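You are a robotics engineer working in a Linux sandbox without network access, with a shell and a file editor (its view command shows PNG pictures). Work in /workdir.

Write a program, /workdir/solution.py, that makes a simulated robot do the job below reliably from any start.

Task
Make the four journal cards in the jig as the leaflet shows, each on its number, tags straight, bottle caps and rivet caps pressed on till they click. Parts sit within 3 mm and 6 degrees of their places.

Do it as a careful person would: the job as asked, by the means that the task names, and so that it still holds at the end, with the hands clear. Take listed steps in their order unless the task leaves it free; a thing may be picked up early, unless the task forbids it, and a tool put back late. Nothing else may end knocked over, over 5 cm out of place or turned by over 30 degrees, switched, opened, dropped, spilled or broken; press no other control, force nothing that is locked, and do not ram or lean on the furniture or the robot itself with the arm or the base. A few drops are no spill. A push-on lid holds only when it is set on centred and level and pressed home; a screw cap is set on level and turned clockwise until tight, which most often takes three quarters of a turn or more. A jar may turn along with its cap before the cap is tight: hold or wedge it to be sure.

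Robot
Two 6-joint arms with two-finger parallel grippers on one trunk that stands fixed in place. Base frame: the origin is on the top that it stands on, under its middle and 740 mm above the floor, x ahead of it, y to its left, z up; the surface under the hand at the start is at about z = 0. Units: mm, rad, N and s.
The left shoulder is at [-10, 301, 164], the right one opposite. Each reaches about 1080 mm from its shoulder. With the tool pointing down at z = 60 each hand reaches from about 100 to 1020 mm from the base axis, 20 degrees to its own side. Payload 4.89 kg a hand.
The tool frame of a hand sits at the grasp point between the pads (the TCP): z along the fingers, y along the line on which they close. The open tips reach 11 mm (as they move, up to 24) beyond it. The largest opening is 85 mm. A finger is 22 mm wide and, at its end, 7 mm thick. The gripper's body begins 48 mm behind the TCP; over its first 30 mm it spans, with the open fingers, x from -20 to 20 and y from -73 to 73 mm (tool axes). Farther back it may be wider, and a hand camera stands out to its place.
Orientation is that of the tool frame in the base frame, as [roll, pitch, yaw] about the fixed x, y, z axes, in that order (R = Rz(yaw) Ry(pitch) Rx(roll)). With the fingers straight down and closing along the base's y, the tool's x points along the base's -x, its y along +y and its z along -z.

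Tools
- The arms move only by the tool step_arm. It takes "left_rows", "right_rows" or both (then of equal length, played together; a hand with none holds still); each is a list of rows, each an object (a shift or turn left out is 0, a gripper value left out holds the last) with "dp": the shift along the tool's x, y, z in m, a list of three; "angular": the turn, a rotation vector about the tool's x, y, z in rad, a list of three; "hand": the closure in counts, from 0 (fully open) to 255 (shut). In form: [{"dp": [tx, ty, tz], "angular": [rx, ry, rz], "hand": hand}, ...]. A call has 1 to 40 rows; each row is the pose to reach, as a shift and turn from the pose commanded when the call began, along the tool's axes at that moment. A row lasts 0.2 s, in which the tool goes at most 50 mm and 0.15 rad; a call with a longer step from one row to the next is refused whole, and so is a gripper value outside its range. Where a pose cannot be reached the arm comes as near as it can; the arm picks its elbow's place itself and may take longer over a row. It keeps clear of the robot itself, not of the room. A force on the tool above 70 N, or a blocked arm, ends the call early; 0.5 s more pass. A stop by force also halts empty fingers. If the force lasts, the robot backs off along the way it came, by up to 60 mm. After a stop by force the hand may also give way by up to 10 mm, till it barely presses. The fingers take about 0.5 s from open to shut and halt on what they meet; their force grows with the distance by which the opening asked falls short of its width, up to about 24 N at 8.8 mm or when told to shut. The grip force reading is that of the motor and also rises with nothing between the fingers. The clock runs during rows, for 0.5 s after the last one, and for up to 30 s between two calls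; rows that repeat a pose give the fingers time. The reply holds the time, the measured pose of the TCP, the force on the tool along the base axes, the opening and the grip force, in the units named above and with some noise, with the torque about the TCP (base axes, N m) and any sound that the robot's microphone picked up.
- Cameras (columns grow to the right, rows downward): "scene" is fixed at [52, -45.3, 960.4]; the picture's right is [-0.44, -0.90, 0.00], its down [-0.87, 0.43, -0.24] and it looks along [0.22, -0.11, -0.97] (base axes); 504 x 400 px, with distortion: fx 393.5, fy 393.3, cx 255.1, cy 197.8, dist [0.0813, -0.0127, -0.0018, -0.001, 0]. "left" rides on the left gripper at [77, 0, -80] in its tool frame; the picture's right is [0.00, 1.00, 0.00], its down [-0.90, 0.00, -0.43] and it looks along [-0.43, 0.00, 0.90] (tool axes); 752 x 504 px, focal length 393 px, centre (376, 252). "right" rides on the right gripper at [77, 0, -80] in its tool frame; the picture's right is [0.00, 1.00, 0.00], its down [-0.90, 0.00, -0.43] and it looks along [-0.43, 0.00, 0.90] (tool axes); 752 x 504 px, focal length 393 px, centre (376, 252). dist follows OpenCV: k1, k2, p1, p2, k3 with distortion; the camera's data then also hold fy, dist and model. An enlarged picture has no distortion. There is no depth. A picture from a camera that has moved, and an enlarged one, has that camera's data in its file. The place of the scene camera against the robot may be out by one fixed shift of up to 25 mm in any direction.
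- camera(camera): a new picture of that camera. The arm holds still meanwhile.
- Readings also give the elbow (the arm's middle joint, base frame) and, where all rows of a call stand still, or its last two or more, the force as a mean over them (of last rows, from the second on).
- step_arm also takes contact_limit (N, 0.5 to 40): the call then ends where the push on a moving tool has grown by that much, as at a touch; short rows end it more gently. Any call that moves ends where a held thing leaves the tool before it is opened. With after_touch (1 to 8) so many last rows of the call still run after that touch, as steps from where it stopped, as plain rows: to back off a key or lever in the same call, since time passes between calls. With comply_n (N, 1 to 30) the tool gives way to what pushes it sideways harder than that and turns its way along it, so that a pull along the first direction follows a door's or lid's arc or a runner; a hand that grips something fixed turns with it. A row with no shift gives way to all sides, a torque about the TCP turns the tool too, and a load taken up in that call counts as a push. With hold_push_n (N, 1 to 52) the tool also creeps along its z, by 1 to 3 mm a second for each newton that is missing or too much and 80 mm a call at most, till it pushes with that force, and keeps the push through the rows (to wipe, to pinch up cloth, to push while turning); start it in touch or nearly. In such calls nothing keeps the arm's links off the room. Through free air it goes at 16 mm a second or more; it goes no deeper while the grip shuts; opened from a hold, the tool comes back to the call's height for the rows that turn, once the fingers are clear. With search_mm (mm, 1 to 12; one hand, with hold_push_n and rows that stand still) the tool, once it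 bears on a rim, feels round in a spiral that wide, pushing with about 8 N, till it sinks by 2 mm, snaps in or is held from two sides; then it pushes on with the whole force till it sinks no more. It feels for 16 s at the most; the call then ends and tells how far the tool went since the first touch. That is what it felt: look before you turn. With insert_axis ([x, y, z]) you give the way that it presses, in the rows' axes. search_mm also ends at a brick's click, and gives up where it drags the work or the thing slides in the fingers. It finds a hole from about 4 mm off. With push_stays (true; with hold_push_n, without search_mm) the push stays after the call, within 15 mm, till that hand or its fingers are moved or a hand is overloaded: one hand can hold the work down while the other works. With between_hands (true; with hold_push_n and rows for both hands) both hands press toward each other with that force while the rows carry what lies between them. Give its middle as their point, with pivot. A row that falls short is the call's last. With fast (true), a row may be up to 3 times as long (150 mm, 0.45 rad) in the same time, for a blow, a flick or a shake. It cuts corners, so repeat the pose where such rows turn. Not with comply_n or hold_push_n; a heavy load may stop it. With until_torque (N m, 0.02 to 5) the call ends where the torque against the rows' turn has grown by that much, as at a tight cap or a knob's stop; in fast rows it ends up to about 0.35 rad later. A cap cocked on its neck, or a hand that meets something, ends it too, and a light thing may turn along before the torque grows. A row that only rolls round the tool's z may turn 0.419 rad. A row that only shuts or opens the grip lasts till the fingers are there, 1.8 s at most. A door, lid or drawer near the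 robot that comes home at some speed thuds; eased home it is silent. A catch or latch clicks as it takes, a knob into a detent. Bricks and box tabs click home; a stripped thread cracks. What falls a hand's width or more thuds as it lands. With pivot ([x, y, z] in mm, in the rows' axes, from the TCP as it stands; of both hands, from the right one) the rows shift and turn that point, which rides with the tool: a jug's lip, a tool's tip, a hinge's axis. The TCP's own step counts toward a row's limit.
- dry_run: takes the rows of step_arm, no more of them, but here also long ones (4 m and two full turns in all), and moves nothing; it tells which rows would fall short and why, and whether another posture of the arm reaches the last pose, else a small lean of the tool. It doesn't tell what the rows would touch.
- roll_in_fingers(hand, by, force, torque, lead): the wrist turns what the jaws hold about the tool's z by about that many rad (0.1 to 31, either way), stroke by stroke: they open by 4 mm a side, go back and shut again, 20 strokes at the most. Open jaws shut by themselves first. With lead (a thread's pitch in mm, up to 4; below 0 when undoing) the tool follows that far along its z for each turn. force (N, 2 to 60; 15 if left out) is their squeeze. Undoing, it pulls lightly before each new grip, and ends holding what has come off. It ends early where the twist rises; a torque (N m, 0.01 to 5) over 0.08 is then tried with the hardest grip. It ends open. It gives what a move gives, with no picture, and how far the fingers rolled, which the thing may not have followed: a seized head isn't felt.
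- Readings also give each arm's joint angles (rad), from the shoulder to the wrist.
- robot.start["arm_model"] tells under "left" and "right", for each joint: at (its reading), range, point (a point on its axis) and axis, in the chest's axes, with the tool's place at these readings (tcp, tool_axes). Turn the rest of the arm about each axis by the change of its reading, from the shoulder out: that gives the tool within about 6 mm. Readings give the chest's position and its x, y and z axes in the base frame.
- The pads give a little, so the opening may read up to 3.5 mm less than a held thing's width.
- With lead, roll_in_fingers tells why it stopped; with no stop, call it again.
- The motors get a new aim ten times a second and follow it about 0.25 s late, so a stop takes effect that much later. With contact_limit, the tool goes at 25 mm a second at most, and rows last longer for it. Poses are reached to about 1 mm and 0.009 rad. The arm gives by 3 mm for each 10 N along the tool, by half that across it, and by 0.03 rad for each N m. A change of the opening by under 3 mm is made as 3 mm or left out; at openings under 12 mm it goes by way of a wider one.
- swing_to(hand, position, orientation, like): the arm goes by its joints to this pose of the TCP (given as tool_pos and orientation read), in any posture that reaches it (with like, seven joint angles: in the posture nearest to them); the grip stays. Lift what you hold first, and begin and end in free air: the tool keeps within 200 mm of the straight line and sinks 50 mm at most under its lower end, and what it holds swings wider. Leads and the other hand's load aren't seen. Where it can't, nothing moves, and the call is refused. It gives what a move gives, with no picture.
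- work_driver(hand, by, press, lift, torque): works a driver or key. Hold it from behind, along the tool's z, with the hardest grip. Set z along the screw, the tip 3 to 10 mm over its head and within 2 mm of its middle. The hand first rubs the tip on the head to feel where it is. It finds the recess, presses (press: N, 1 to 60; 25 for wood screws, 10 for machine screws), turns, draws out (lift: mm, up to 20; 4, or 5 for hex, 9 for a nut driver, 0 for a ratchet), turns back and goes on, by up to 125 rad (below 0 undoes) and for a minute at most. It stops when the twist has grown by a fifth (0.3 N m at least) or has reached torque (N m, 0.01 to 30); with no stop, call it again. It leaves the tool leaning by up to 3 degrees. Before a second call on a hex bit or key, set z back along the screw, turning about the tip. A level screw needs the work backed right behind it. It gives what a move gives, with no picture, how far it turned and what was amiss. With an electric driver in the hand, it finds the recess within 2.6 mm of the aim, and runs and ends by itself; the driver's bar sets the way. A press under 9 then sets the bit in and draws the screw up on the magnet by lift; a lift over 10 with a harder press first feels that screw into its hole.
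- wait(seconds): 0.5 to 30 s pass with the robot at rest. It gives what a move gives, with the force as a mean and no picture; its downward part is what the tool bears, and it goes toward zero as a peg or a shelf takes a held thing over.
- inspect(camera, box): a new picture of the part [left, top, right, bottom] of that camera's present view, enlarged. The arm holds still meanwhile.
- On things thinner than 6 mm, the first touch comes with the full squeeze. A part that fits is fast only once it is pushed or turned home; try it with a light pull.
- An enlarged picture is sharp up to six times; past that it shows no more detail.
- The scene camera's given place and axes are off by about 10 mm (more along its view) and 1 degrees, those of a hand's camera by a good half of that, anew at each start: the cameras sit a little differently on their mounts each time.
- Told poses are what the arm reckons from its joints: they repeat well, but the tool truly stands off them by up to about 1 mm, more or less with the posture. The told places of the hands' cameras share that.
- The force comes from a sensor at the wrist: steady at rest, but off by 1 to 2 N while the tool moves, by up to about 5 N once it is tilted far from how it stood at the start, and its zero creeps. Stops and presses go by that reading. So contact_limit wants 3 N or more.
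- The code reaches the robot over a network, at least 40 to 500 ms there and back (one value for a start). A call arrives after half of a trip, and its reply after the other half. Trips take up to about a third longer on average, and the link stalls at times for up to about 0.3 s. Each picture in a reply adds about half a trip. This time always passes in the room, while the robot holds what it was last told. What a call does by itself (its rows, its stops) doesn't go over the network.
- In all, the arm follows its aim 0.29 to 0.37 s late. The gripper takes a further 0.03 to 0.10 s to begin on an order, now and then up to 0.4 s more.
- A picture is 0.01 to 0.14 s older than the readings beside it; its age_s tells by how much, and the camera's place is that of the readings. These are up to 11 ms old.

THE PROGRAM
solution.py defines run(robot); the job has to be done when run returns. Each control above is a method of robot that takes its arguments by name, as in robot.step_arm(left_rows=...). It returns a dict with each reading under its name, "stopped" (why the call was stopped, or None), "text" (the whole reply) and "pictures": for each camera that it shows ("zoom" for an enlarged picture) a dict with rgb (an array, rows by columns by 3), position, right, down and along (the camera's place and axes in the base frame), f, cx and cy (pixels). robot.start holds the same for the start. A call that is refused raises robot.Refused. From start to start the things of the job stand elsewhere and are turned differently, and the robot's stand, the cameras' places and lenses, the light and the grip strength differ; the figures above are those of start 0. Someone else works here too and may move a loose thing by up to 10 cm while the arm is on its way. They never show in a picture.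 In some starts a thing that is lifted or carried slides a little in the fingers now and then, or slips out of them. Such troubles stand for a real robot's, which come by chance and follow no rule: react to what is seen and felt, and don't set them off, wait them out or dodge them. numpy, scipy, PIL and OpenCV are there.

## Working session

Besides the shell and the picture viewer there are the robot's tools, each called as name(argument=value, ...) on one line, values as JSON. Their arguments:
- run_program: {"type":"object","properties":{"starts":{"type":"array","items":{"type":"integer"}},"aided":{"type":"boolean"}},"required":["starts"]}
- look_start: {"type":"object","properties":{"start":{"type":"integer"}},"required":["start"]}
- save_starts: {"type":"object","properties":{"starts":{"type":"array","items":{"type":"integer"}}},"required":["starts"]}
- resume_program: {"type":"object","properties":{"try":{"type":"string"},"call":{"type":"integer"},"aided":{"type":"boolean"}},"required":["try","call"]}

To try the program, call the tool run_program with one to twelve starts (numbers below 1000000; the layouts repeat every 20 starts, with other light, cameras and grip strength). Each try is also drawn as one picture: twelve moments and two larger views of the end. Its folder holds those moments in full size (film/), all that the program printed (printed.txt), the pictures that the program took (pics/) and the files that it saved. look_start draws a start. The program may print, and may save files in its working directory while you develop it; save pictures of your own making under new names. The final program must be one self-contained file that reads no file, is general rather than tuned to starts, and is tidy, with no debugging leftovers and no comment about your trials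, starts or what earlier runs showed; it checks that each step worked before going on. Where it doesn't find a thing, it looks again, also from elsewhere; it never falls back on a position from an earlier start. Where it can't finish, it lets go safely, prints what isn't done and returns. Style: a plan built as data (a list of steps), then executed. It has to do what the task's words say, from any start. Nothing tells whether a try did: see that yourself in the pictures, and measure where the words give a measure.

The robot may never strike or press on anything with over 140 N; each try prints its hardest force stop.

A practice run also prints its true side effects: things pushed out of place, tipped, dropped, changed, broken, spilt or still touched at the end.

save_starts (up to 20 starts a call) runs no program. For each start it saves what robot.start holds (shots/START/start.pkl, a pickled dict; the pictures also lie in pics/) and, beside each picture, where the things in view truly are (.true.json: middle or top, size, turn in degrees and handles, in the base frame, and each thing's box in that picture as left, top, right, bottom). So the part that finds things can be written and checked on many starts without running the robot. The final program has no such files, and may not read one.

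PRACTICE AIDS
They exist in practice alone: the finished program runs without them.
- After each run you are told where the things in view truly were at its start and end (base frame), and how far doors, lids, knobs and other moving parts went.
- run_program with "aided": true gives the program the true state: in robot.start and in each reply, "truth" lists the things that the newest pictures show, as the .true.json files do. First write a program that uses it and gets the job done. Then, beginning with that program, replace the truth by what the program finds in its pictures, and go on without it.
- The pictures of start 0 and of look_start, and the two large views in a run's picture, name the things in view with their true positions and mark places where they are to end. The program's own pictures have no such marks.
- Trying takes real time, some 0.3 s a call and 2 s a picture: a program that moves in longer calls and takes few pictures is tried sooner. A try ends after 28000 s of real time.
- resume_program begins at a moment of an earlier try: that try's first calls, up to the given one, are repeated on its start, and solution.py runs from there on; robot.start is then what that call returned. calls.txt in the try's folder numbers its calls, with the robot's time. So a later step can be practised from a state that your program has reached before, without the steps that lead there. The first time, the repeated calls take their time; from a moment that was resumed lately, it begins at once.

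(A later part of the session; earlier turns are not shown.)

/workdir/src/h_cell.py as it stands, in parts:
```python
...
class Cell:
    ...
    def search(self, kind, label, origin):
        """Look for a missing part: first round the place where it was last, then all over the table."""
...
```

run_program(starts=[0,1,2,3,4,5,6,7,8,9,10,11], aided=true)

```text
start 0: the program ran to its end; ended at 971 s after 588 calls; force stops 0; side effects: none; picture: runs/019_start0/film.png
truly, at the start (base frame, mm): number eight card middle [284.0, 146.0, 23.0], turned -83.0 degrees; yellow daisy middle [316.0, -337.0, 19.0], turned -90.0 degrees; wish tag middle [353.0, 143.0, 19.0], turned -83.0 degrees; number five card middle [198.0, 136.0, 23.0], turned -83.0 degrees; white daisy middle [452.0, -337.0, 19.0], turned -90.0 degrees; wish tag middle [363.0, 54.0, 19.0], turned -83.0 degrees; number three card middle [297.0, 35.0, 23.0], turned -83.0 degrees; orange daisy middle [248.0, -337.0, 19.0], turned -90.0 degrees; wish tag middle [402.0, 149.0, 19.0], turned -83.0 degrees; number nine card middle [211.0, 25.0, 23.0], turned -83.0 degrees; pink daisy middle [384.0, -337.0, 19.0], turned -90.0 degrees; wish tag middle [413.0, 60.0, 19.0], turned -83.0 degrees; navy bottle cap middle [248.0, -403.0, 19.0], turned -90.0 degrees; brass rivet cap middle [285.0, -440.0, 14.0], turned -152.0 degrees; navy bottle cap middle [316.0, -403.0, 19.0], turned -90.0 degrees; brass rivet cap middle [290.0, -507.0, 5.0], turned -166.0 degrees
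truly, at the end (base frame, mm): number eight card middle [382.0, -105.0, 26.0], turned -90.0 degrees; yellow daisy middle [381.0, -85.0, 25.0], turned -88.0 degrees; wish tag middle [367.0, -238.0, 25.0], turned -89.0 degrees; number five card middle [382.0, -215.0, 26.0], turned -90.0 degrees; white daisy middle [382.0, -195.0, 25.0], turned -93.0 degrees; wish tag middle [273.0, -237.0, 25.0], turned -92.0 degrees; number three card middle [290.0, -104.0, 26.0], turned -90.0 degrees; orange daisy middle [290.0, -85.0, 25.0], turned -90.0 degrees; wish tag middle [366.0, -128.0, 25.0], turned -91.0 degrees; number nine card middle [289.0, -214.0, 26.0], turned -90.0 degrees; pink daisy middle [290.0, -194.0, 25.0], turned -90.0 degrees; wish tag middle [275.0, -128.0, 25.0], turned -90.0 degrees; navy bottle cap middle [290.0, -84.0, 30.0], turned -90.0 degrees; brass rivet cap middle [285.0, -440.0, 14.0], turned -152.0 degrees; navy bottle cap middle [382.0, -195.0, 30.0], turned -62.0 degrees; brass rivet cap middle [275.0, -115.0, 33.0], turned -166.0 degrees
Not done: bottle cap on card 9 (neither hand can get at the bottle cap).
Not done: rivet cap on card 9 (neither hand can get at the rivet cap).
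troubles 21 real 611

start 1: the program ran to its end; ended at 735 s after 472 calls; force stops 0; side effects: none; picture: runs/019_start1/film.png
truly, at the start (base frame, mm): number eight card middle [340.0, 145.0, 23.0], turned -85.0 degrees; yellow daisy middle [248.0, -324.0, 19.0], turned -95.0 degrees; wish tag middle [408.0, 140.0, 19.0], turned -85.0 degrees; number five card middle [254.0, 137.0, 23.0], turned -85.0 degrees; white daisy middle [383.0, -335.0, 19.0], turned -95.0 degrees; wish tag middle [416.0, 50.0, 19.0], turned -85.0 degrees; number three card middle [350.0, 33.0, 23.0], turned -85.0 degrees; orange daisy middle [180.0, -318.0, 19.0], turned -95.0 degrees; wish tag middle [458.0, 145.0, 19.0], turned -85.0 degrees; number nine card middle [264.0, 25.0, 23.0], turned -85.0 degrees; pink daisy middle [316.0, -329.0, 19.0], turned -95.0 degrees; wish tag middle [466.0, 55.0, 19.0], turned -85.0 degrees; navy bottle cap middle [175.0, -384.0, 19.0], turned -95.0 degrees; brass rivet cap middle [528.0, -420.0, 5.0], turned 73.0 degrees; navy bottle cap middle [242.0, -389.0, 19.0], turned -95.0 degrees; brass rivet cap middle [119.0, -160.0, 5.0], turned 22.0 degrees
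truly, at the end (base frame, mm): number eight card middle [382.0, -105.0, 26.0], turned -90.0 degrees; yellow daisy middle [382.0, -85.0, 25.0], turned -91.0 degrees; wish tag middle [366.0, -237.0, 25.0], turned -90.0 degrees; number five card middle [381.0, -214.0, 26.0], turned -90.0 degrees; white daisy middle [382.0, -194.0, 25.0], turned -89.0 degrees; wish tag middle [274.0, -238.0, 25.0], turned -90.0 degrees; number three card middle [290.0, -105.0, 26.0], turned -90.0 degrees; orange daisy middle [180.0, -318.0, 19.0], turned -95.0 degrees; wish tag middle [366.0, -127.0, 25.0], turned -90.0 degrees; number nine card middle [290.0, -215.0, 26.0], turned -90.0 degrees; pink daisy middle [289.0, -194.0, 25.0], turned -91.0 degrees; wish tag middle [275.0, -128.0, 25.0], turned -89.0 degrees; navy bottle cap middle [175.0, -384.0, 19.0], turned -95.0 degrees; brass rivet cap middle [275.0, -226.0, 33.0], turned 58.0 degrees; navy bottle cap middle [289.0, -195.0, 30.0], turned -104.0 degrees; brass rivet cap middle [366.0, -225.0, 31.0], turned 39.0 degrees
Not done: daisy on card 3 (neither hand can get at the daisy orange).
Not done: bottle cap on card 3 (the daisy under it is missing).
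troubles 9 real 482

start 2: the program ran to its end; ended at 935 s after 531 calls; force stops 0; side effects: none; picture: runs/019_start2/film.png
truly, at the start (base frame, mm): number eight card middle [356.0, 151.0, 23.0], turned -91.0 degrees; yellow daisy middle [316.0, -337.0, 19.0], turned -90.0 degrees; wish tag middle [424.0, 139.0, 19.0], turned -91.0 degrees; number five card middle [270.0, 152.0, 23.0], turned -91.0 degrees; white daisy middle [452.0, -337.0, 19.0], turned -90.0 degrees; wish tag middle [423.0, 49.0, 19.0], turned -91.0 degrees; number three card middle [355.0, 39.0, 23.0], turned -91.0 degrees; orange daisy middle [248.0, -337.0, 19.0], turned -90.0 degrees; wish tag middle [474.0, 139.0, 19.0], turned -91.0 degrees; number nine card middle [269.0, 40.0, 23.0], turned -91.0 degrees; pink daisy middle [384.0, -337.0, 19.0], turned -90.0 degrees; wish tag middle [473.0, 49.0, 19.0], turned -91.0 degrees; navy bottle cap middle [248.0, -403.0, 19.0], turned -90.0 degrees; navy bottle cap middle [316.0, -403.0, 19.0], turned -90.0 degrees; brass rivet cap middle [472.0, -248.0, 5.0], turned 79.0 degrees; navy bottle cap middle [384.0, -403.0, 19.0], turned -90.0 degrees
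truly, at the end (base frame, mm): number eight card middle [381.0, -105.0, 26.0], turned -90.0 degrees; yellow daisy middle [381.0, -85.0, 25.0], turned -91.0 degrees; wish tag middle [274.0, -127.0, 25.0], turned -90.0 degrees; number five card middle [381.0, -215.0, 26.0], turned -90.0 degrees; white daisy middle [381.0, -195.0, 25.0], turned -89.0 degrees; wish tag middle [365.0, -238.0, 25.0], turned -91.0 degrees; number three card middle [289.0, -104.0, 26.0], turned -90.0 degrees; orange daisy middle [289.0, -84.0, 25.0], turned -88.0 degrees; wish tag middle [474.0, 139.0, 19.0], turned -91.0 degrees; number nine card middle [289.0, -214.0, 26.0], turned -90.0 degrees; pink daisy middle [290.0, -194.0, 25.0], turned -90.0 degrees; wish tag middle [366.0, -128.0, 25.0], turned -91.0 degrees; navy bottle cap middle [289.0, -194.0, 30.0], turned -91.0 degrees; brass rivet cap middle [368.0, -215.0, 31.0], turned -7.0 degrees; navy bottle cap middle [381.0, -195.0, 30.0], turned -90.0 degrees; brass rivet cap middle [367.0, -116.0, 33.0], turned 93.0 degrees
Not done: tag on card 9 (neither hand can get at the tag).
Not done: rivet cap on card 5 (neither hand can get at the rivet cap).
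Not done: rivet cap on card 3 (neither hand can get at the rivet cap).
Not done: rivet cap on card 9 (the tag under it is missing).
troubles 25 real 577

start 3: the program ran to its end; ended at 794 s after 484 calls; force stops 0; side effects: none; picture: runs/019_start3/film.png
truly, at the start (base frame, mm): number eight card middle [279.0, 137.0, 23.0], turned -87.0 degrees; yellow daisy middle [316.0, -337.0, 19.0], turned -90.0 degrees; wish tag middle [347.0, 129.0, 19.0], turned -87.0 degrees; number five card middle [193.0, 133.0, 23.0], turned -87.0 degrees; white daisy middle [452.0, -337.0, 19.0], turned -90.0 degrees; wish tag middle [351.0, 39.0, 19.0], turned -87.0 degrees; number three card middle [284.0, 25.0, 23.0], turned -87.0 degrees; orange daisy middle [248.0, -337.0, 19.0], turned -90.0 degrees; wish tag middle [397.0, 131.0, 19.0], turned -87.0 degrees; number nine card middle [198.0, 21.0, 23.0], turned -87.0 degrees; pink daisy middle [384.0, -337.0, 19.0], turned -90.0 degrees; wish tag middle [401.0, 41.0, 19.0], turned -87.0 degrees; navy bottle cap middle [248.0, -403.0, 19.0], turned -90.0 degrees; brass rivet cap middle [493.0, -183.0, 5.0], turned 70.0 degrees; navy bottle cap middle [316.0, -403.0, 19.0], turned -90.0 degrees; brass rivet cap middle [490.0, -282.0, 5.0], turned -145.0 degrees
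truly, at the end (base frame, mm): number eight card middle [382.0, -104.0, 26.0], turned -90.0 degrees; yellow daisy middle [382.0, -84.0, 25.0], turned -90.0 degrees; wish tag middle [275.0, -127.0, 25.0], turned -89.0 degrees; number five card middle [381.0, -214.0, 26.0], turned -90.0 degrees; white daisy middle [381.0, -194.0, 25.0], turned -92.0 degrees; wish tag middle [274.0, -237.0, 25.0], turned -92.0 degrees; number three card middle [290.0, -104.0, 26.0], turned -90.0 degrees; orange daisy middle [290.0, -84.0, 25.0], turned -89.0 degrees; wish tag middle [366.0, -127.0, 25.0], turned -91.0 degrees; number nine card middle [289.0, -214.0, 26.0], turned -90.0 degrees; pink daisy middle [289.0, -193.0, 25.0], turned -90.0 degrees; wish tag middle [367.0, -238.0, 25.0], turned -90.0 degrees; navy bottle cap middle [289.0, -194.0, 30.0], turned -94.0 degrees; brass rivet cap middle [366.0, -225.0, 31.0], turned 72.0 degrees; navy bottle cap middle [290.0, -84.0, 30.0], turned -91.0 degrees; brass rivet cap middle [275.0, -115.0, 31.0], turned -117.0 degrees
Not done: rivet cap on card 9 (neither hand can get at the rivet cap).
troubles 8 real 510

start 4: the program ran to its end; ended at 742 s after 490 calls; force stops 0; side effects: none; picture: runs/019_start4/film.png
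truly, at the start (base frame, mm): number eight card middle [289.0, 141.0, 23.0], turned -85.0 degrees; yellow daisy middle [281.0, -353.0, 19.0], turned -94.0 degrees; wish tag middle [358.0, 136.0, 19.0], turned -85.0 degrees; number five card middle [204.0, 134.0, 23.0], turned -85.0 degrees; white daisy middle [416.0, -362.0, 19.0], turned -94.0 degrees; wish tag middle [366.0, 46.0, 19.0], turned -85.0 degrees; number three card middle [299.0, 30.0, 23.0], turned -85.0 degrees; orange daisy middle [213.0, -348.0, 19.0], turned -94.0 degrees; wish tag middle [408.0, 140.0, 19.0], turned -85.0 degrees; number nine card middle [214.0, 22.0, 23.0], turned -85.0 degrees; pink daisy middle [348.0, -357.0, 19.0], turned -94.0 degrees; wish tag middle [416.0, 51.0, 19.0], turned -85.0 degrees; navy bottle cap middle [208.0, -414.0, 19.0], turned -94.0 degrees; brass rivet cap middle [528.0, -446.0, 5.0], turned 47.0 degrees; navy bottle cap middle [276.0, -419.0, 19.0], turned -94.0 degrees; brass rivet cap middle [457.0, -121.0, 5.0], turned -88.0 degrees
truly, at the end (base frame, mm): number eight card middle [382.0, -105.0, 26.0], turned -90.0 degrees; yellow daisy middle [290.0, -351.0, 18.0], turned -91.0 degrees; wish tag middle [275.0, -128.0, 25.0], turned -90.0 degrees; number five card middle [381.0, -215.0, 26.0], turned -90.0 degrees; white daisy middle [381.0, -194.0, 25.0], turned -89.0 degrees; wish tag middle [274.0, -237.0, 25.0], turned -90.0 degrees; number three card middle [290.0, -105.0, 26.0], turned -90.0 degrees; orange daisy middle [213.0, -348.0, 19.0], turned -94.0 degrees; wish tag middle [366.0, -128.0, 25.0], turned -91.0 degrees; number nine card middle [289.0, -214.0, 26.0], turned -90.0 degrees; pink daisy middle [289.0, -195.0, 25.0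], turned -90.0 degrees; wish tag middle [366.0, -238.0, 25.0], turned -91.0 degrees; navy bottle cap middle [208.0, -414.0, 19.0], turned -94.0 degrees; brass rivet cap middle [528.0, -446.0, 5.0], turned 47.0 degrees; navy bottle cap middle [276.0, -418.0, 19.0], turned -94.0 degrees; brass rivet cap middle [366.0, -226.0, 33.0], turned -71.0 degrees
Not done: daisy on card 8 (neither hand can get at the daisy yellow).
Not done: daisy on card 3 (neither hand can get at the daisy orange).
Not done: bottle cap on card 8 (the daisy under it is missing).
Not done: bottle cap on card 3 (the daisy under it is missing).
Not done: rivet cap on card 3 (neither hand can get at the rivet cap).
Not done: rivet cap on card 9 (neither hand can get at the rivet cap).
troubles 35 real 509

start 5: the program ran to its end; ended at 789 s after 439 calls; force stops 0; side effects: none; picture: runs/019_start5/film.png
truly, at the start (base frame, mm): number eight card middle [312.0, -45.0, 23.0], turned -96.0 degrees; yellow daisy middle [325.0, -563.0, 19.0], turned -85.0 degrees; wish tag middle [378.0, -63.0, 19.0], turned -96.0 degrees; number five card middle [226.0, -37.0, 23.0], turned -96.0 degrees; white daisy middle [460.0, -551.0, 19.0], turned -85.0 degrees; wish tag middle [369.0, -153.0, 19.0], turned -96.0 degrees; number three card middle [301.0, -157.0, 23.0], turned -96.0 degrees; orange daisy middle [257.0, -569.0, 19.0], turned -85.0 degrees; wish tag middle [428.0, -68.0, 19.0], turned -96.0 degrees; number nine card middle [215.0, -148.0, 23.0], turned -96.0 degrees; pink daisy middle [392.0, -557.0, 19.0], turned -85.0 degrees; wish tag middle [419.0, -158.0, 19.0], turned -96.0 degrees; navy bottle cap middle [263.0, -635.0, 19.0], turned -85.0 degrees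; brass rivet cap middle [420.0, -671.0, 14.0], turned -95.0 degrees; navy bottle cap middle [330.0, -629.0, 19.0], turned -85.0 degrees; brass rivet cap middle [147.0, -638.0, 5.0], turned -38.0 degrees
truly, at the end (base frame, mm): number eight card middle [382.0, -305.0, 26.0], turned -90.0 degrees; yellow daisy middle [381.0, -285.0, 25.0], turned -90.0 degrees; wish tag middle [378.0, -63.0, 19.0], turned -96.0 degrees; number five card middle [381.0, -415.0, 26.0], turned -90.0 degrees; white daisy middle [382.0, -395.0, 25.0], turned -89.0 degrees; wish tag middle [273.0, -328.0, 25.0], turned -94.0 degrees; number three card middle [289.0, -304.0, 26.0], turned -90.0 degrees; orange daisy middle [288.0, -285.0, 25.0], turned -90.0 degrees; wish tag middle [366.0, -328.0, 25.0], turned -90.0 degrees; number nine card middle [215.0, -148.0, 23.0], turned -96.0 degrees; pink daisy middle [392.0, -557.0, 19.0], turned -85.0 degrees; wish tag middle [367.0, -438.0, 25.0], turned -90.0 degrees; navy bottle cap middle [263.0, -635.0, 19.0], turned -85.0 degrees; brass rivet cap middle [420.0, -671.0, 14.0], turned -95.0 degrees; navy bottle cap middle [382.0, -285.0, 30.0], turned -89.0 degrees; brass rivet cap middle [366.0, -426.0, 31.0], turned 38.0 degrees
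Not done: card 9 (neither hand can get at the card 9).
Not done: daisy on card 9 (the card under it is missing).
Not done: bottle cap on card 9 (the daisy under it is missing).
Not done: tag on card 3 (neither hand can get at the tag).
Not done: tag on card 9 (the card under it is missing).
Not done: rivet cap on card 3 (the tag under it is missing).
Not done: rivet cap on card 9 (the tag under it is missing).
troubles 19 real 475

start 6: the program ran to its end; ended at 783 s after 448 calls; force stops 0; side effects: none; picture: runs/019_start6/film.png
truly, at the start (base frame, mm): number eight card middle [222.0, 143.0, 23.0], turned -90.0 degrees; yellow daisy middle [241.0, -340.0, 19.0], turned -86.0 degrees; wish tag middle [290.0, 133.0, 19.0], turned -90.0 degrees; number five card middle [136.0, 143.0, 23.0], turned -90.0 degrees; white daisy middle [377.0, -330.0, 19.0], turned -86.0 degrees; wish tag middle [290.0, 43.0, 19.0], turned -90.0 degrees; number three card middle [223.0, 31.0, 23.0], turned -90.0 degrees; orange daisy middle [173.0, -345.0, 19.0], turned -86.0 degrees; wish tag middle [340.0, 133.0, 19.0], turned -90.0 degrees; number nine card middle [137.0, 31.0, 23.0], turned -90.0 degrees; pink daisy middle [309.0, -335.0, 19.0], turned -86.0 degrees; wish tag middle [340.0, 43.0, 19.0], turned -90.0 degrees; navy bottle cap middle [178.0, -411.0, 19.0], turned -86.0 degrees; brass rivet cap middle [206.0, -250.0, 5.0], turned -172.0 degrees; navy bottle cap middle [246.0, -406.0, 19.0], turned -86.0 degrees; brass rivet cap middle [473.0, -190.0, 5.0], turned -113.0 degrees
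truly, at the end (base frame, mm): number eight card middle [382.0, -105.0, 26.0], turned -90.0 degrees; yellow daisy middle [382.0, -85.0, 25.0], turned -89.0 degrees; wish tag middle [275.0, -237.0, 25.0], turned -89.0 degrees; number five card middle [382.0, -214.0, 26.0], turned -90.0 degrees; white daisy middle [382.0, -194.0, 25.0], turned -91.0 degrees; wish tag middle [368.0, -237.0, 25.0], turned -88.0 degrees; number three card middle [289.0, -105.0, 26.0], turned -90.0 degrees; orange daisy middle [173.0, -345.0, 19.0], turned -86.0 degrees; wish tag middle [367.0, -128.0, 25.0], turned -89.0 degrees; number nine card middle [289.0, -214.0, 26.0], turned -90.0 degrees; pink daisy middle [290.0, -194.0, 25.0], turned -90.0 degrees; wish tag middle [274.0, -128.0, 25.0], turned -91.0 degrees; navy bottle cap middle [178.0, -411.0, 19.0], turned -86.0 degrees; brass rivet cap middle [367.0, -116.0, 33.0], turned -155.0 degrees; navy bottle cap middle [289.0, -194.0, 30.0], turned -90.0 degrees; brass rivet cap middle [367.0, -225.0, 33.0], turned -127.0 degrees
Not done: daisy on card 3 (neither hand can get at the daisy orange).
Not done: bottle cap on card 3 (the daisy under it is missing).
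Not done: rivet cap on card 3 (neither hand can get at the rivet cap).
Not done: rivet cap on card 9 (neither hand can get at the rivet cap).
troubles 26 real 490

start 7: the program ran to its end; ended at 718 s after 448 calls; force stops 0; side effects: none; picture: runs/019_start7/film.png
truly, at the start (base frame, mm): number eight card middle [347.0, 150.0, 23.0], turned -94.0 degrees; yellow daisy middle [325.0, -324.0, 19.0], turned -92.0 degrees; wish tag middle [415.0, 135.0, 19.0], turned -94.0 degrees; number five card middle [262.0, 156.0, 23.0], turned -94.0 degrees; white daisy middle [461.0, -329.0, 19.0], turned -92.0 degrees; wish tag middle [409.0, 45.0, 19.0], turned -94.0 degrees; number three card middle [340.0, 38.0, 23.0], turned -94.0 degrees; orange daisy middle [257.0, -322.0, 19.0], turned -92.0 degrees; wish tag middle [464.0, 131.0, 19.0], turned -94.0 degrees; number nine card middle [254.0, 44.0, 23.0], turned -94.0 degrees; pink daisy middle [393.0, -327.0, 19.0], turned -92.0 degrees; wish tag middle [458.0, 41.0, 19.0], turned -94.0 degrees; navy bottle cap middle [255.0, -388.0, 19.0], turned -92.0 degrees; brass rivet cap middle [163.0, -195.0, 5.0], turned -20.0 degrees; navy bottle cap middle [323.0, -390.0, 19.0], turned -92.0 degrees; brass rivet cap middle [445.0, -525.0, 5.0], turned 75.0 degrees
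truly, at the end (base frame, mm): number eight card middle [382.0, -105.0, 26.0], turned -90.0 degrees; yellow daisy middle [382.0, -85.0, 25.0], turned -91.0 degrees; wish tag middle [367.0, -238.0, 25.0], turned -89.0 degrees; number five card middle [382.0, -215.0, 26.0], turned -90.0 degrees; white daisy middle [382.0, -195.0, 25.0], turned -90.0 degrees; wish tag middle [274.0, -128.0, 25.0], turned -90.0 degrees; number three card middle [290.0, -105.0, 26.0], turned -90.0 degrees; orange daisy middle [290.0, -84.0, 25.0], turned -90.0 degrees; wish tag middle [366.0, -128.0, 25.0], turned -91.0 degrees; number nine card middle [290.0, -214.0, 26.0], turned -90.0 degrees; pink daisy middle [290.0, -194.0, 25.0], turned -90.0 degrees; wish tag middle [275.0, -238.0, 25.0], turned -88.0 degrees; navy bottle cap middle [290.0, -194.0, 30.0], turned -90.0 degrees; brass rivet cap middle [367.0, -116.0, 31.0], turned 0.0 degrees; navy bottle cap middle [382.0, -195.0, 30.0], turned -91.0 degrees; brass rivet cap middle [445.0, -525.0, 5.0], turned 75.0 degrees
Not done: rivet cap on card 3 (neither hand can get at the rivet cap).
Not done: rivet cap on card 9 (neither hand can get at the rivet cap).
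troubles 16 real 483

start 8: the program ran to its end; ended at 541 s after 261 calls; force stops 0; side effects: none; picture: runs/019_start8/film.png
truly, at the start (base frame, mm): number eight card middle [314.0, -144.0, 23.0], turned -94.0 degrees; yellow daisy middle [235.0, -652.0, 19.0], turned -96.0 degrees; wish tag middle [381.0, -160.0, 19.0], turned -94.0 degrees; number five card middle [228.0, -138.0, 23.0], turned -94.0 degrees; white daisy middle [370.0, -667.0, 19.0], turned -96.0 degrees; wish tag middle [374.0, -250.0, 19.0], turned -94.0 degrees; number three card middle [306.0, -256.0, 23.0], turned -94.0 degrees; orange daisy middle [167.0, -645.0, 19.0], turned -96.0 degrees; wish tag middle [431.0, -164.0, 19.0], turned -94.0 degrees; number nine card middle [220.0, -250.0, 23.0], turned -94.0 degrees; pink daisy middle [302.0, -660.0, 19.0], turned -96.0 degrees; wish tag middle [424.0, -254.0, 19.0], turned -94.0 degrees; navy bottle cap middle [160.0, -711.0, 19.0], turned -96.0 degrees; brass rivet cap middle [212.0, -425.0, 5.0], turned -17.0 degrees; navy bottle cap middle [227.0, -718.0, 19.0], turned -96.0 degrees; brass rivet cap middle [442.0, -665.0, 5.0], turned -108.0 degrees
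truly, at the end (base frame, mm): number eight card middle [381.0, -405.0, 26.0], turned -90.0 degrees; yellow daisy middle [381.0, -385.0, 25.0], turned -90.0 degrees; wish tag middle [381.0, -160.0, 19.0], turned -94.0 degrees; number five card middle [382.0, -515.0, 26.0], turned -90.0 degrees; white daisy middle [381.0, -495.0, 25.0], turned -90.0 degrees; wish tag middle [374.0, -250.0, 19.0], turned -94.0 degrees; number three card middle [306.0, -256.0, 23.0], turned -94.0 degrees; orange daisy middle [167.0, -645.0, 19.0], turned -96.0 degrees; wish tag middle [366.0, -428.0, 25.0], turned -89.0 degrees; number nine card middle [220.0, -250.0, 23.0], turned -94.0 degrees; pink daisy middle [302.0, -660.0, 19.0], turned -96.0 degrees; wish tag middle [366.0, -538.0, 25.0], turned -90.0 degrees; navy bottle cap middle [160.0, -711.0, 19.0], turned -96.0 degrees; brass rivet cap middle [366.0, -416.0, 33.0], turned -1.0 degrees; navy bottle cap middle [227.0, -718.0, 19.0], turned -96.0 degrees; brass rivet cap middle [442.0, -665.0, 5.0], turned -108.0 degrees
Not done: card 3 (neither hand can get at the card 3).
Not done: card 9 (neither hand can get at the card 9).
Not done: daisy on card 3 (the card under it is missing).
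Not done: daisy on card 9 (the card under it is missing).
Not done: bottle cap on card 3 (the daisy under it is missing).
Not done: bottle cap on card 9 (the daisy under it is missing).
Not done: tag on card 3 (the card under it is missing).
Not done: tag on card 9 (the card under it is missing).
Not done: rivet cap on card 3 (the tag under it is missing).
Not done: rivet cap on card 9 (the tag under it is missing).
troubles 16 real 339

start 9: the program ran to its end; ended at 550 s after 310 calls; force stops 0; side effects: none; picture: runs/019_start9/film.png
truly, at the start (base frame, mm): number eight card middle [365.0, -59.0, 23.0], turned -94.0 degrees; yellow daisy middle [335.0, -565.0, 19.0], turned -90.0 degrees; wish tag middle [432.0, -74.0, 19.0], turned -94.0 degrees; number five card middle [280.0, -52.0, 23.0], turned -94.0 degrees; white daisy middle [471.0, -564.0, 19.0], turned -90.0 degrees; wish tag middle [426.0, -164.0, 19.0], turned -94.0 degrees; number three card middle [357.0, -170.0, 23.0], turned -94.0 degrees; orange daisy middle [267.0, -566.0, 19.0], turned -90.0 degrees; wish tag middle [482.0, -78.0, 19.0], turned -94.0 degrees; number nine card middle [271.0, -164.0, 23.0], turned -94.0 degrees; pink daisy middle [403.0, -565.0, 19.0], turned -90.0 degrees; wish tag middle [476.0, -168.0, 19.0], turned -94.0 degrees; navy bottle cap middle [267.0, -632.0, 19.0], turned -90.0 degrees; brass rivet cap middle [567.0, -673.0, 5.0], turned -81.0 degrees; navy bottle cap middle [335.0, -631.0, 19.0], turned -90.0 degrees; brass rivet cap middle [308.0, -670.0, 14.0], turned 58.0 degrees
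truly, at the end (base frame, mm): number eight card middle [382.0, -304.0, 26.0], turned -90.0 degrees; yellow daisy middle [382.0, -285.0, 25.0], turned -91.0 degrees; wish tag middle [432.0, -74.0, 19.0], turned -94.0 degrees; number five card middle [280.0, -52.0, 23.0], turned -94.0 degrees; white daisy middle [471.0, -565.0, 19.0], turned -90.0 degrees; wish tag middle [426.0, -164.0, 19.0], turned -94.0 degrees; number three card middle [289.0, -304.0, 26.0], turned -90.0 degrees; orange daisy middle [290.0, -284.0, 25.0], turned -90.0 degrees; wish tag middle [366.0, -327.0, 25.0], turned -90.0 degrees; number nine card middle [271.0, -164.0, 23.0], turned -94.0 degrees; pink daisy middle [403.0, -565.0, 19.0], turned -90.0 degrees; wish tag middle [275.0, -327.0, 25.0], turned -88.0 degrees; navy bottle cap middle [268.0, -632.0, 19.0], turned -90.0 degrees; brass rivet cap middle [274.0, -315.0, 31.0], turned -94.0 degrees; navy bottle cap middle [289.0, -284.0, 30.0], turned -90.0 degrees; brass rivet cap middle [308.0, -670.0, 14.0], turned 58.0 degrees
Not done: card 5 (neither hand can get at the card 5).
Not done: card 9 (neither hand can get at the card 9).
Not done: daisy on card 5 (the card under it is missing).
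Not done: daisy on card 9 (the card under it is missing).
Not done: bottle cap on card 5 (the daisy under it is missing).
Not done: bottle cap on card 9 (the daisy under it is missing).
Not done: tag on card 5 (the card under it is missing).
Not done: tag on card 9 (the card under it is missing).
Not done: rivet cap on card 5 (the tag under it is missing).
Not done: rivet cap on card 9 (the tag under it is missing).
troubles 18 real 357

start 10: the program ran to its end; ended at 577 s after 295 calls; force stops 0; side effects: none; picture: runs/019_start10/film.png
truly, at the start (base frame, mm): number eight card middle [337.0, -139.0, 23.0], turned -91.0 degrees; yellow daisy middle [316.0, -637.0, 19.0], turned -90.0 degrees; wish tag middle [405.0, -152.0, 19.0], turned -91.0 degrees; number five card middle [251.0, -138.0, 23.0], turned -91.0 degrees; white daisy middle [452.0, -637.0, 19.0], turned -90.0 degrees; wish tag middle [403.0, -242.0, 19.0], turned -91.0 degrees; number three card middle [334.0, -251.0, 23.0], turned -91.0 degrees; orange daisy middle [248.0, -637.0, 19.0], turned -90.0 degrees; wish tag middle [455.0, -153.0, 19.0], turned -91.0 degrees; number nine card middle [249.0, -250.0, 23.0], turned -91.0 degrees; pink daisy middle [384.0, -637.0, 19.0], turned -90.0 degrees; wish tag middle [453.0, -243.0, 19.0], turned -91.0 degrees; navy bottle cap middle [248.0, -703.0, 19.0], turned -90.0 degrees; brass rivet cap middle [495.0, -532.0, 5.0], turned 148.0 degrees; navy bottle cap middle [316.0, -703.0, 19.0], turned -90.0 degrees; brass rivet cap middle [423.0, -769.0, 14.0], turned 41.0 degrees
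truly, at the end (base frame, mm): number eight card middle [381.0, -405.0, 26.0], turned -90.0 degrees; yellow daisy middle [381.0, -386.0, 25.0], turned -90.0 degrees; wish tag middle [405.0, -152.0, 19.0], turned -91.0 degrees; number five card middle [381.0, -515.0, 26.0], turned -90.0 degrees; white daisy middle [381.0, -495.0, 25.0], turned -90.0 degrees; wish tag middle [403.0, -242.0, 19.0], turned -91.0 degrees; number three card middle [334.0, -251.0, 23.0], turned -91.0 degrees; orange daisy middle [248.0, -637.0, 19.0], turned -90.0 degrees; wish tag middle [366.0, -428.0, 25.0], turned -92.0 degrees; number nine card middle [249.0, -250.0, 23.0], turned -91.0 degrees; pink daisy middle [384.0, -637.0, 19.0], turned -90.0 degrees; wish tag middle [365.0, -538.0, 25.0], turned -93.0 degrees; navy bottle cap middle [248.0, -703.0, 19.0], turned -90.0 degrees; brass rivet cap middle [366.0, -416.0, 31.0], turned 147.0 degrees; navy bottle cap middle [381.0, -385.0, 30.0], turned -90.0 degrees; brass rivet cap middle [423.0, -769.0, 14.0], turned 41.0 degrees
Not done: card 3 (neither hand can get at the card 3).
Not done: card 9 (neither hand can get at the card 9).
Not done: daisy on card 3 (the card under it is missing).
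Not done: daisy on card 9 (the card under it is missing).
Not done: bottle cap on card 3 (the daisy under it is missing).
Not done: bottle cap on card 9 (the daisy under it is missing).
Not done: tag on card 3 (the card under it is missing).
Not done: tag on card 9 (the card under it is missing).
Not done: rivet cap on card 3 (the tag under it is missing).
Not done: rivet cap on card 9 (the tag under it is missing).
troubles 18 real 355

start 11: the program ran to its end; ended at 526 s after 300 calls; force stops 0; side effects: none; picture: runs/019_start11/film.png
truly, at the start (base frame, mm): number eight card middle [355.0, -151.0, 23.0], turned -88.0 degrees; yellow daisy middle [316.0, -637.0, 19.0], turned -90.0 degrees; wish tag middle [423.0, -160.0, 19.0], turned -88.0 degrees; number five card middle [269.0, -154.0, 23.0], turned -88.0 degrees; white daisy middle [452.0, -637.0, 19.0], turned -90.0 degrees; wish tag middle [426.0, -250.0, 19.0], turned -88.0 degrees; number three card middle [359.0, -263.0, 23.0], turned -88.0 degrees; orange daisy middle [248.0, -637.0, 19.0], turned -90.0 degrees; wish tag middle [473.0, -159.0, 19.0], turned -88.0 degrees; number nine card middle [273.0, -266.0, 23.0], turned -88.0 degrees; pink daisy middle [384.0, -637.0, 19.0], turned -90.0 degrees; wish tag middle [476.0, -249.0, 19.0], turned -88.0 degrees; navy bottle cap middle [248.0, -703.0, 19.0], turned -90.0 degrees; brass rivet cap middle [465.0, -583.0, 5.0], turned 103.0 degrees; navy bottle cap middle [316.0, -703.0, 19.0], turned -90.0 degrees; brass rivet cap middle [173.0, -717.0, 5.0], turned -175.0 degrees
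truly, at the end (base frame, mm): number eight card middle [382.0, -405.0, 26.0], turned -90.0 degrees; yellow daisy middle [382.0, -385.0, 25.0], turned -91.0 degrees; wish tag middle [367.0, -538.0, 25.0], turned -89.0 degrees; number five card middle [382.0, -515.0, 26.0], turned -90.0 degrees; white daisy middle [382.0, -495.0, 25.0], turned -89.0 degrees; wish tag middle [426.0, -250.0, 19.0], turned -88.0 degrees; number three card middle [359.0, -263.0, 23.0], turned -88.0 degrees; orange daisy middle [248.0, -637.0, 19.0], turned -90.0 degrees; wish tag middle [473.0, -159.0, 19.0], turned -88.0 degrees; number nine card middle [269.0, -266.0, 23.0], turned -89.0 degrees; pink daisy middle [384.0, -637.0, 19.0], turned -90.0 degrees; wish tag middle [367.0, -428.0, 25.0], turned -90.0 degrees; navy bottle cap middle [248.0, -703.0, 19.0], turned -90.0 degrees; brass rivet cap middle [465.0, -583.0, 5.0], turned 103.0 degrees; navy bottle cap middle [316.0, -703.0, 19.0], turned -90.0 degrees; brass rivet cap middle [173.0, -717.0, 5.0], turned -175.0 degrees
Not done: card 3 (neither hand can get at the card 3).
Not done: card 9 (neither hand can get at the card 9).
Not done: daisy on card 3 (the card under it is missing).
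Not done: daisy on card 9 (the card under it is missing).
Not done: bottle cap on card 3 (the daisy under it is missing).
Not done: bottle cap on card 9 (the daisy under it is missing).
Not done: tag on card 3 (the card under it is missing).
Not done: tag on card 9 (the card under it is missing).
Not done: rivet cap on card 3 (the tag under it is missing).
Not done: rivet cap on card 9 (the tag under it is missing).
troubles 17 real 339
```

```bash
cd /workdir; for k in 0 6 2; do echo "--- $k"; sed -n '/== rivet cap on card 8/,$p' runs/019_start$k/log.txt | grep -v "^.*END" | uniq -f2 | cut -c1-235 | grep -v "choose\|locate True" | head -34; done
```

```text
--- 0
[501 825s] == rivet cap on card 8
[515 851s]   feel 4 False settled [-0.23 -0.19  0.28] 3 end [-0.8   0.32 -0.61] z 25.3 F [-0.2 -0.5 -0.7]
[517 855s]   taken gap 12.8
[522 861s]   gauge d_tool [-0.56 -0.54  0.06] rot [-0. -0.  0.] shares [0.69] shot 145 base [ 382.27 -104.81   20.  ] 0.86 carried [ 365.71 -112.63   56.59] yaw 15.0 tilt 0.3  TRUE brass rivet cap [285.0, -440.0, 14.0] yaw -152.0 tilt 
[524 864s]   feel 7 False settled [-0.06 -0.1  -0.3 ] 1 end [ 0.14 -0.3   2.8 ] z 52.5 F [-1.5  0.2  6. ]
[527 868s]   seated True [-0.1   0.55  1.9 ] yaw 105.0 tilt 0.0 share 0.8 shot 146  TRUE brass rivet cap [285.0, -440.0, 14.0] yaw -152.0 tilt 0
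[530 874s]    heard snap
[530 874s]   feel 20 True settled [ 0.28  0.31 -0.03] 1 end [-0.12 -0.29 13.17] z 60.1 F [-0.2  0.3  1.6]
[531 876s] == rivet cap on card 5
[546 896s]   feel 4 False settled [-0.18  0.94 -0.09] 5 end [0.12 0.64 0.31] z 25.2 F [-0.3 -0.3 -0.6]
[548 900s]   taken gap 12.8
[552 904s]   gauge d_tool [-0.77  0.08  0.  ] rot [-0. -0. -0.] shares [0.84] shot 152 base [ 382.23 -215.24   20.  ] 0.66 carried [ 364.89 -225.38   57.5 ] yaw 30.0 tilt 0.0  TRUE brass rivet cap [285.0, -440.0, 14.0] yaw -152.0 tilt 
[557 911s]   feel 7 False settled [ 0.27 -0.35  0.3 ] 4 end [ 0.17 -0.45  2.4 ] z 52.1 F [-1.7  1.5  5.4]
[558 913s]    heard snap
[560 915s]   seated True [0.18 0.87 1.9 ] yaw 120.0 tilt 0.0 share 0.89 shot 153  TRUE brass rivet cap [285.0, -440.0, 14.0] yaw -152.0 tilt 0
[560 915s] == rivet cap on card 3
[573 938s]   feel 4 False settled [-0.01 -0.32 -0.  ] 2 end [ 0.14 -0.64 -0.01] z 26.0 F [ 1.7 -0.6 -0.3]
[575 942s]   taken gap 12.4
[579 948s]   gauge d_tool [ 0.01  0.28 -0.01] rot [ 0. -0. -0.] shares [0.96] shot 159 base [ 288.87 -104.66   20.  ] 0.81 carried [287.22 -92.29  55.47] yaw 0.1 tilt 0.2  TRUE brass rivet cap [288.0, -92.0, 60.0] yaw -166.0 tilt 0
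[581 952s]   feel 7 True settled [ 0.22 -0.11 -0.3 ] 1 end [0.12 0.39 2.9 ] z 53.4 F [ 1.3 -1.3  2.2]
[582 953s]    heard snap
[584 955s]   seated True [-0.47  0.23  1.9 ] yaw 90.0 tilt 0.0 share 0.98 shot 160  TRUE brass rivet cap [275.0, -115.0, 33.0] yaw -166.0 tilt 0
[584 955s] == rivet cap on card 9
[584 955s] !! TROUBLE Trouble neither hand can get at the rivet cap | gap 20.0 at [288.3 -90.9  81.5]
[584 955s] == FAILED rivet cap on card 9 neither hand can get at the rivet cap
--- 6
[391 680s] == rivet cap on card 8
[407 707s]   feel 4 False settled [ 0.65 -0.17  0.11] 5 end [ 0.55 -0.27 -0.39] z 24.5 F [-0.1  0.2 -0.4]
[409 711s]   taken gap 12.9
[413 716s]   gauge d_tool [-0.34  0.87  0.  ] rot [-0. -0. -0.] shares [0.7] shot 115 base [ 381.7  -103.85   20.  ] 0.91 carried [ 367.9  -117.42   57.3 ] yaw 14.9 tilt 0.4  TRUE brass rivet cap [368.0, -118.0, 62.0] yaw -156.0 tilt 1
[415 720s]   feel 7 False settled [0.04 0.03 0.1 ] 1 end [ 0.24 -0.37  2.4 ] z 51.3 F [-0.6 -0.1  5.1]
[416 722s]    heard snap
[418 724s]   seated True [-0.01  0.29  1.9 ] yaw 105.0 tilt 0.0 share 0.88 shot 116  TRUE brass rivet cap [367.0, -116.0, 33.0] yaw -155.0 tilt 0
[418 724s] == rivet cap on card 5
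[428 739s]   feel 4 False settled [ 0.09 -0.02 -0.09] 1 end [-0.31  0.08  0.01] z 24.9 F [0.  0.2 0.3]
[430 743s]   taken gap 12.9
[434 748s]   gauge d_tool [-0.9  -0.44 -0.  ] rot [ 0. -0. -0.] shares [0.8] shot 122 base [ 381.6  -213.36   20.  ] 0.63 carried [ 365.8  -226.46   57.3 ] yaw -14.7 tilt 0.1  TRUE brass rivet cap [366.0, -227.0, 63.0] yaw -127.0 tilt 
[439 756s]   feel 7 False settled [0.43 0.01 0.2 ] 4 end [ 0.03 -0.39  2.5 ] z 51.9 F [-0.5  0.7  5. ]
[440 758s]    heard snap
[442 760s]   seated True [0.06 0.53 1.9 ] yaw 75.0 tilt 0.0 share 0.94 shot 123  TRUE brass rivet cap [367.0, -225.0, 33.0] yaw -127.0 tilt 0
[442 760s] == rivet cap on card 3
[442 760s] !! TROUBLE Trouble neither hand can get at the rivet cap | gap 20.0 at [ 367.2 -223.7   82.1]
[442 760s] == FAILED rivet cap on card 3 neither hand can get at the rivet cap
[442 760s] == rivet cap on card 9
[442 760s] !! TROUBLE Trouble neither hand can get at the rivet cap | gap 20.0 at [ 367.2 -223.7   82.1]
[442 760s] == FAILED rivet cap on card 9 neither hand can get at the rivet cap
--- 2
[387 683s] == rivet cap on card 8
[399 702s]   feel 4 False settled [ 0.22 -0.32 -0.69] 3 end [ 0.02  0.18 -0.49] z 24.4 F [-0.7  0.5 -0.3]
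[401 707s]   taken gap 12.9
[405 712s]   gauge d_tool [-0.04 -0.21  0.  ] rot [ 0. -0.  0.] shares [0.88] shot 104 base [ 381.22 -104.74   20.  ] 0.72 carried [ 366.98 -115.18   56.9 ] yaw 14.7 tilt 0.3  TRUE brass rivet cap [367.0, -115.0, 62.0] yaw 94.0 tilt 0
[407 716s]   feel 7 True settled [ 0.44  0.01 -1.1 ] 1 end [0.84 0.31 2.8 ] z 51.9 F [-0.4  0.3  1.5]
[408 718s]    heard snap
[410 719s]   seated True [0.17 0.6  1.9 ] yaw 105.0 tilt 0.0 share 0.91 shot 105  TRUE brass rivet cap [367.0, -116.0, 33.0] yaw 93.0 tilt 0
[410 719s] == rivet cap on card 5
[410 719s] !! TROUBLE Trouble neither hand can get at the rivet cap | gap 20.0 at [ 366.4 -115.5   82.1]
[423 746s]   feel 4 False settled [-0.22 -0.12 -0.3 ] 1 end [-0.13 -0.53 -0.13] z 26.9 F [ 1.  -0.9 -0.4]
[425 750s]   taken gap 13.3
[430 756s]   gauge d_tool [ 0.75 -0.03 -0.48] rot [-0. -0.  0.] shares [0.56] shot 111 base [ 380.28 -214.41   20.  ] 0.89 carried [ 366.73 -206.89   55.21] yaw 15.0 tilt 0.1  TRUE brass rivet cap [367.0, -116.0, 33.0] yaw 93.0 tilt 0
[432 760s]   feel 7 True settled [-0.29 -0.35  0.4 ] 1 end [ 0.01 -0.45  5.4 ] z 56.9 F [ 1.  -1.1 -0.1]
[439 768s]   locate False rivet cap [ 365.44 -227.49   31.  ] yaw 14.9 tilt 0.0 was [ 365.77 -224.18   27.9 ] shares [0.43, 0.4, 0.0, 0.0, 0.0, 0.0] shots [113, 114]  TRUE brass rivet cap [367.0, -116.0, 33.0] yaw 93.0 tilt 0
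[439 768s] !! TROUBLE Trouble the rivet cap is not where it was | gap 20.4 at [ 365.4 -208.1   81.9]
[464 818s]   search found rivet cap [ 352.23 -224.1     2.  ] yaw -0.0 tilt 0.0  TRUE brass rivet cap [367.0, -116.0, 33.0] yaw 93.0 tilt 0 shot 126
[464 818s] !! TROUBLE Trouble neither hand can get at the rivet cap | gap 85.1 at [ 354.9 -227.5  139.9]
[476 844s]   feel 4 False settled [ 0.05 -0.31 -0.4 ] 1 end [-0.   -0.97  0.07] z 27.1 F [-0.7  0.5 -0.5]
[478 849s]   taken gap 12.6
[483 855s]   gauge d_tool [-0.13  0.33  0.08] rot [-0.  0.  0.] shares [0.96] shot 132 base [ 381.69 -214.61   20.  ] 0.77 carried [ 378.34 -212.33   55.42] yaw 15.1 tilt 0.1  TRUE brass rivet cap [378.0, -212.0, 61.0] yaw -29.0 tilt 0
[489 864s]   feel 7 True settled [-0.21 -0.09 -0.6 ] 5 end [-0.51  0.01  7.8 ] z 59.3 F [-1.   1.1  0. ]
[491 866s]   gauge d_tool [ 0.28 -0.65 -3.18] rot [ 2.91 -0.58 -1.82] shares [0.71, 0.77] shot 133 base [ 378.34 -212.33   55.42] 0.96 carried [ 373.49 -216.56   57.75] yaw 14.7 tilt 3.4  TRUE brass rivet cap [373.0, -218.0, 67.0] yaw 
[497 874s]   feel 7 True settled [-0.09  0.37  0.16] 5 end [-0.09 -0.23  6.06] z 55.1 F [-0.5  1.1 -0.6]
[499 876s]   gauge d_tool [-0.6  -0.2   0.36] rot [-0.  0.  0.] shares [0.76] shot 134 base [ 373.49 -216.56   57.75] 0.77 carried [ 373.34 -217.4    57.47] yaw 15.1 tilt 0.1  TRUE brass rivet cap [373.0, -218.0, 67.0] yaw -29.0 tilt 6
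[504 884s]   feel 7 True settled [0.17 0.42 0.26] 4 end [-0.13 -0.28  7.86] z 56.9 F [-0.8  0.9  0.1]
[506 886s]   gauge d_tool [0.15 1.36 0.  ] rot [-0.  0.  0.] shares [0.64] shot 135 base [ 373.34 -217.4    57.47] 0.76 carried [ 375.3  -218.88   57.37] yaw 15.1 tilt 0.1  TRUE brass rivet cap [374.0, -219.0, 67.0] yaw -29.0 tilt 6
[510 892s]   feel 7 True settled [-0.28  0.34  0.16] 3 end [-0.18 -0.06  6.06] z 55.1 F [-1.4  0.4  0.2]
[512 894s]   gauge d_tool [-0.97  0.13  0.61] rot [ 0.  0. -0.] shares [0.68, 0.67] shot 136 base [ 375.3  -218.88   57.37] 0.64 carried [ 371.79 -217.35   57.46] yaw 15.1 tilt 0.1  TRUE brass rivet cap [372.0, -216.0, 67.0] yaw -29.0 
[514 899s]   feel 7 True settled [-0.39  0.04  0.06] 1 end [0.21 0.84 3.06] z 52.1 F [-0.7  1.3 -1. ]
[521 906s]   seated False [-5.85  4.3   2.22] yaw 105.0 tilt 0.0 share 0.44 shot 139  TRUE brass rivet cap [368.0, -215.0, 31.0] yaw -7.0 tilt 64
[521 906s] !! TROUBLE Trouble the rivet cap did not settle in its place | gap 20.0 at [ 379.  -208.2   82.5]
[525 912s]   locate False rivet cap [ 366.37 -222.43   31.  ] yaw 14.9 tilt 0.0 was [ 370.99 -219.75   28.22] shares [0.44, 0.43, 0.0, 0.0, 0.0, 0.0] shots [140, 141]  TRUE brass rivet cap [368.0, -215.0, 31.0] yaw -7.0 tilt 64
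[525 912s] !! TROUBLE Trouble the rivet cap is not where it was | gap 22.9 at [ 370.4 -219.2   82.2]
[527 917s]   search found rivet cap [ 331.48 -234.99    2.  ] yaw -0.0 tilt 0.0  TRUE brass rivet cap [368.0, -215.0, 31.0] yaw -7.0 tilt 64 shot 142
```

```bash
cd /workdir; cat > dev/stats.py <<'E'
import sys, re, glob, collections
puts = collections.defaultdict(list); tr = collections.Counter()
for f in sorted(glob.glob(f'/workdir/runs/{sys.argv[1]}_start*/log.txt')):
    k = f.split('start')[1].split('/')[0]; kind = ch = None; prev = None
    for l in open(f):
        m = re.search(r'== (card|daisy|bottle|tag|rivet)', l)
        if m: kind = m.group(1)
        m = re.search(r'choose (\w+) (\S+) \[\s*(\S+)', l)
        if m: ch = m.group(1)[0] + str(int(float(m.group(3))))
        if 'taken gap' in l: puts[kind].append([k, ch]); carrying = True
        m = re.search(r'feel (\S+) (\w+) .* end \[\s*(\S+)\s+(\S+)\s+(\S+)\s*\]', l)
        if m and prev and 'gauge' in prev: puts[kind][-1].append(round(float(m.group(5)) - 1.5, 1))
        m = re.search(r'TROUBLE (.*) \|', l)
        if m and 'neither' not in l: tr[k + ' ' + m.group(1)] += 1
        if 'heard' not in l and 'STOP' not in l: prev = l
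for kind, v in puts.items():
    first = [p[2] for p in v if len(p) > 2]
    print(kind, len(v), 'first heights', sorted(first)[::max(1, len(first)//12)], max(first))
    print('    multi', [p for p in v if len(p) != 3])
for t, n in tr.items(): print(n, t)
E
python dev/stats.py 019; grep -h survey runs/019_start*/log.txt | cut -c1-150; grep -h "out of reach" runs/019_start*/log.txt | cut -c1-200 | head
```

```text
card 39 first heights [-0.4, -0.3, -0.3, -0.2, -0.2, -0.1, 0.0, 0.0, 0.1, 0.1, 0.2, 0.4, 0.5] 1.4
    multi []
daisy 36 first heights [1.2, 2.0, 2.0, 2.2, 2.2, 2.3, 2.4, 2.5, 2.6, 2.7, 2.8, 4.1] 7.3
    multi [['4', 'r-4', 5.6, 6.7, 7.0, 6.7, 6.3, 8.4], ['4', 'r-8', 7.3, 2.7]]
bottle 36 first heights [1.2, 1.3, 1.7, 1.8, 2.1, 2.3, 2.6, 2.9, 3.1, 3.2, 4.0, 4.9] 7.9
    multi [['0', 'l4', 4.4, 4.1], ['0', 'l4', 5.0, 5.1, 4.9, 5.1, 5.2, 5.0], ['0', 'r14', 4.9, 9.5, 8.8, 6.2, 5.9, 7.8], ['0', 'r0', 7.9, 6.7, 7.3, 2.5]]
tag 39 first heights [1.2, 1.9, 2.1, 2.2, 2.4, 2.4, 2.5, 2.6, 2.7, 2.8, 2.9, 3.1, 3.8] 4.7
    multi [['5', 'r4']]
rivet 29 first heights [0.7, 0.8, 0.9, 0.9, 1.0, 1.0, 1.0, 1.1, 1.2, 1.2, 1.3, 1.4, 1.4, 1.7, 6.3] 6.3
    multi [['2', 'r32', 6.3, 4.6, 6.4, 4.6, 1.6]]
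2 0 Trouble the bottle cap does not go down into its place
1 0 Trouble the left arm has no free way
1 0 Trouble the right arm did not get to its pose (stopped in row 9 (right hand): the arm was blocked (forearm on something outside); the commanded pose is now the measured one)
1 11 Trouble the fingers did not close squarely on the card 9
2 2 Trouble the rivet cap is not where it was
1 2 Trouble the rivet cap did not settle in its place
2 4 Dropped the card 5 is not in the fingers
1 4 Trouble the daisy yellow does not go down into its place
1 4 Trouble the right arm did not get to its pose (out of reach)
1 5 Trouble the tag did not settle in its place
5 5 Trouble the fingers did not close squarely on the tag
2 5 Dropped the tag is not in the fingers
1 6 Trouble the daisy yellow is not where it was
1 9 Trouble the card 5 is not where it was
1 9 Trouble the fingers did not close squarely on the rivet cap
1 9 Trouble the rivet cap is not where it was
[55 122s] survey [4, 4, 4, 4, 4] [[286.0, -446.0], [293.0, -505.0], [450.0, -227.0], [189.0, -221.0]]
[55 109s] survey [4, 4, 4, 4, 4] [[529.0, -418.0], [459.0, -126.0], [122.0, -160.0], [226.0, -233.0]]
[54 148s] survey [4, 4, 4, 4, 4] [[143.0, -737.0], [425.0, -769.0], [636.0, -728.0], [496.0, -531.0]]
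[54 134s] survey [4, 4, 4, 4, 4] [[173.0, -717.0], [465.0, -583.0], [484.0, -483.0], [489.0, -549.0]]
[54 125s] survey [4, 4, 4, 4, 4] [[164.0, -341.0], [431.0, -503.0], [591.0, -400.0], [471.0, -248.0]]
[54 113s] survey [4, 4, 4, 4, 4] [[183.0, -460.0], [490.0, -278.0], [493.0, -181.0], [113.0, -262.0]]
[54 107s] survey [4, 4, 4, 4, 5] [[172.0, -490.0], [273.0, -435.0], [527.0, -442.0], [455.0, -120.0], [463.0, -223.0]]
[54 128s] survey [4, 4, 4, 4, 4] [[148.0, -637.0], [371.0, -694.0], [421.0, -671.0], [454.0, -453.0]]
[54 118s] survey [4, 4, 4, 4, 4] [[214.0, -470.0], [271.0, -460.0], [474.0, -189.0], [209.0, -249.0]]
[54 108s] survey [4, 4, 4, 4, 4] [[278.0, -456.0], [445.0, -522.0], [529.0, -424.0], [166.0, -195.0]]
[54 150s] survey [4, 4, 4, 4, 4] [[460.0, -623.0], [442.0, -665.0], [466.0, -490.0], [214.0, -426.0]]
[54 122s] survey [4, 4, 4, 4, 4] [[130.0, -645.0], [308.0, -670.0], [568.0, -671.0], [496.0, -409.0]]
[207 319s]     right hand out of reach, approached as far as the arm can: row 13 (row 13: the arm would meet the robot's body; short by 14.0 mm and 0.0 rad)
[207 319s] !! TROUBLE Trouble the right arm did not get to its pose (out of reach) | gap 36.8 at [ 285.  -354.2   81.7]
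```

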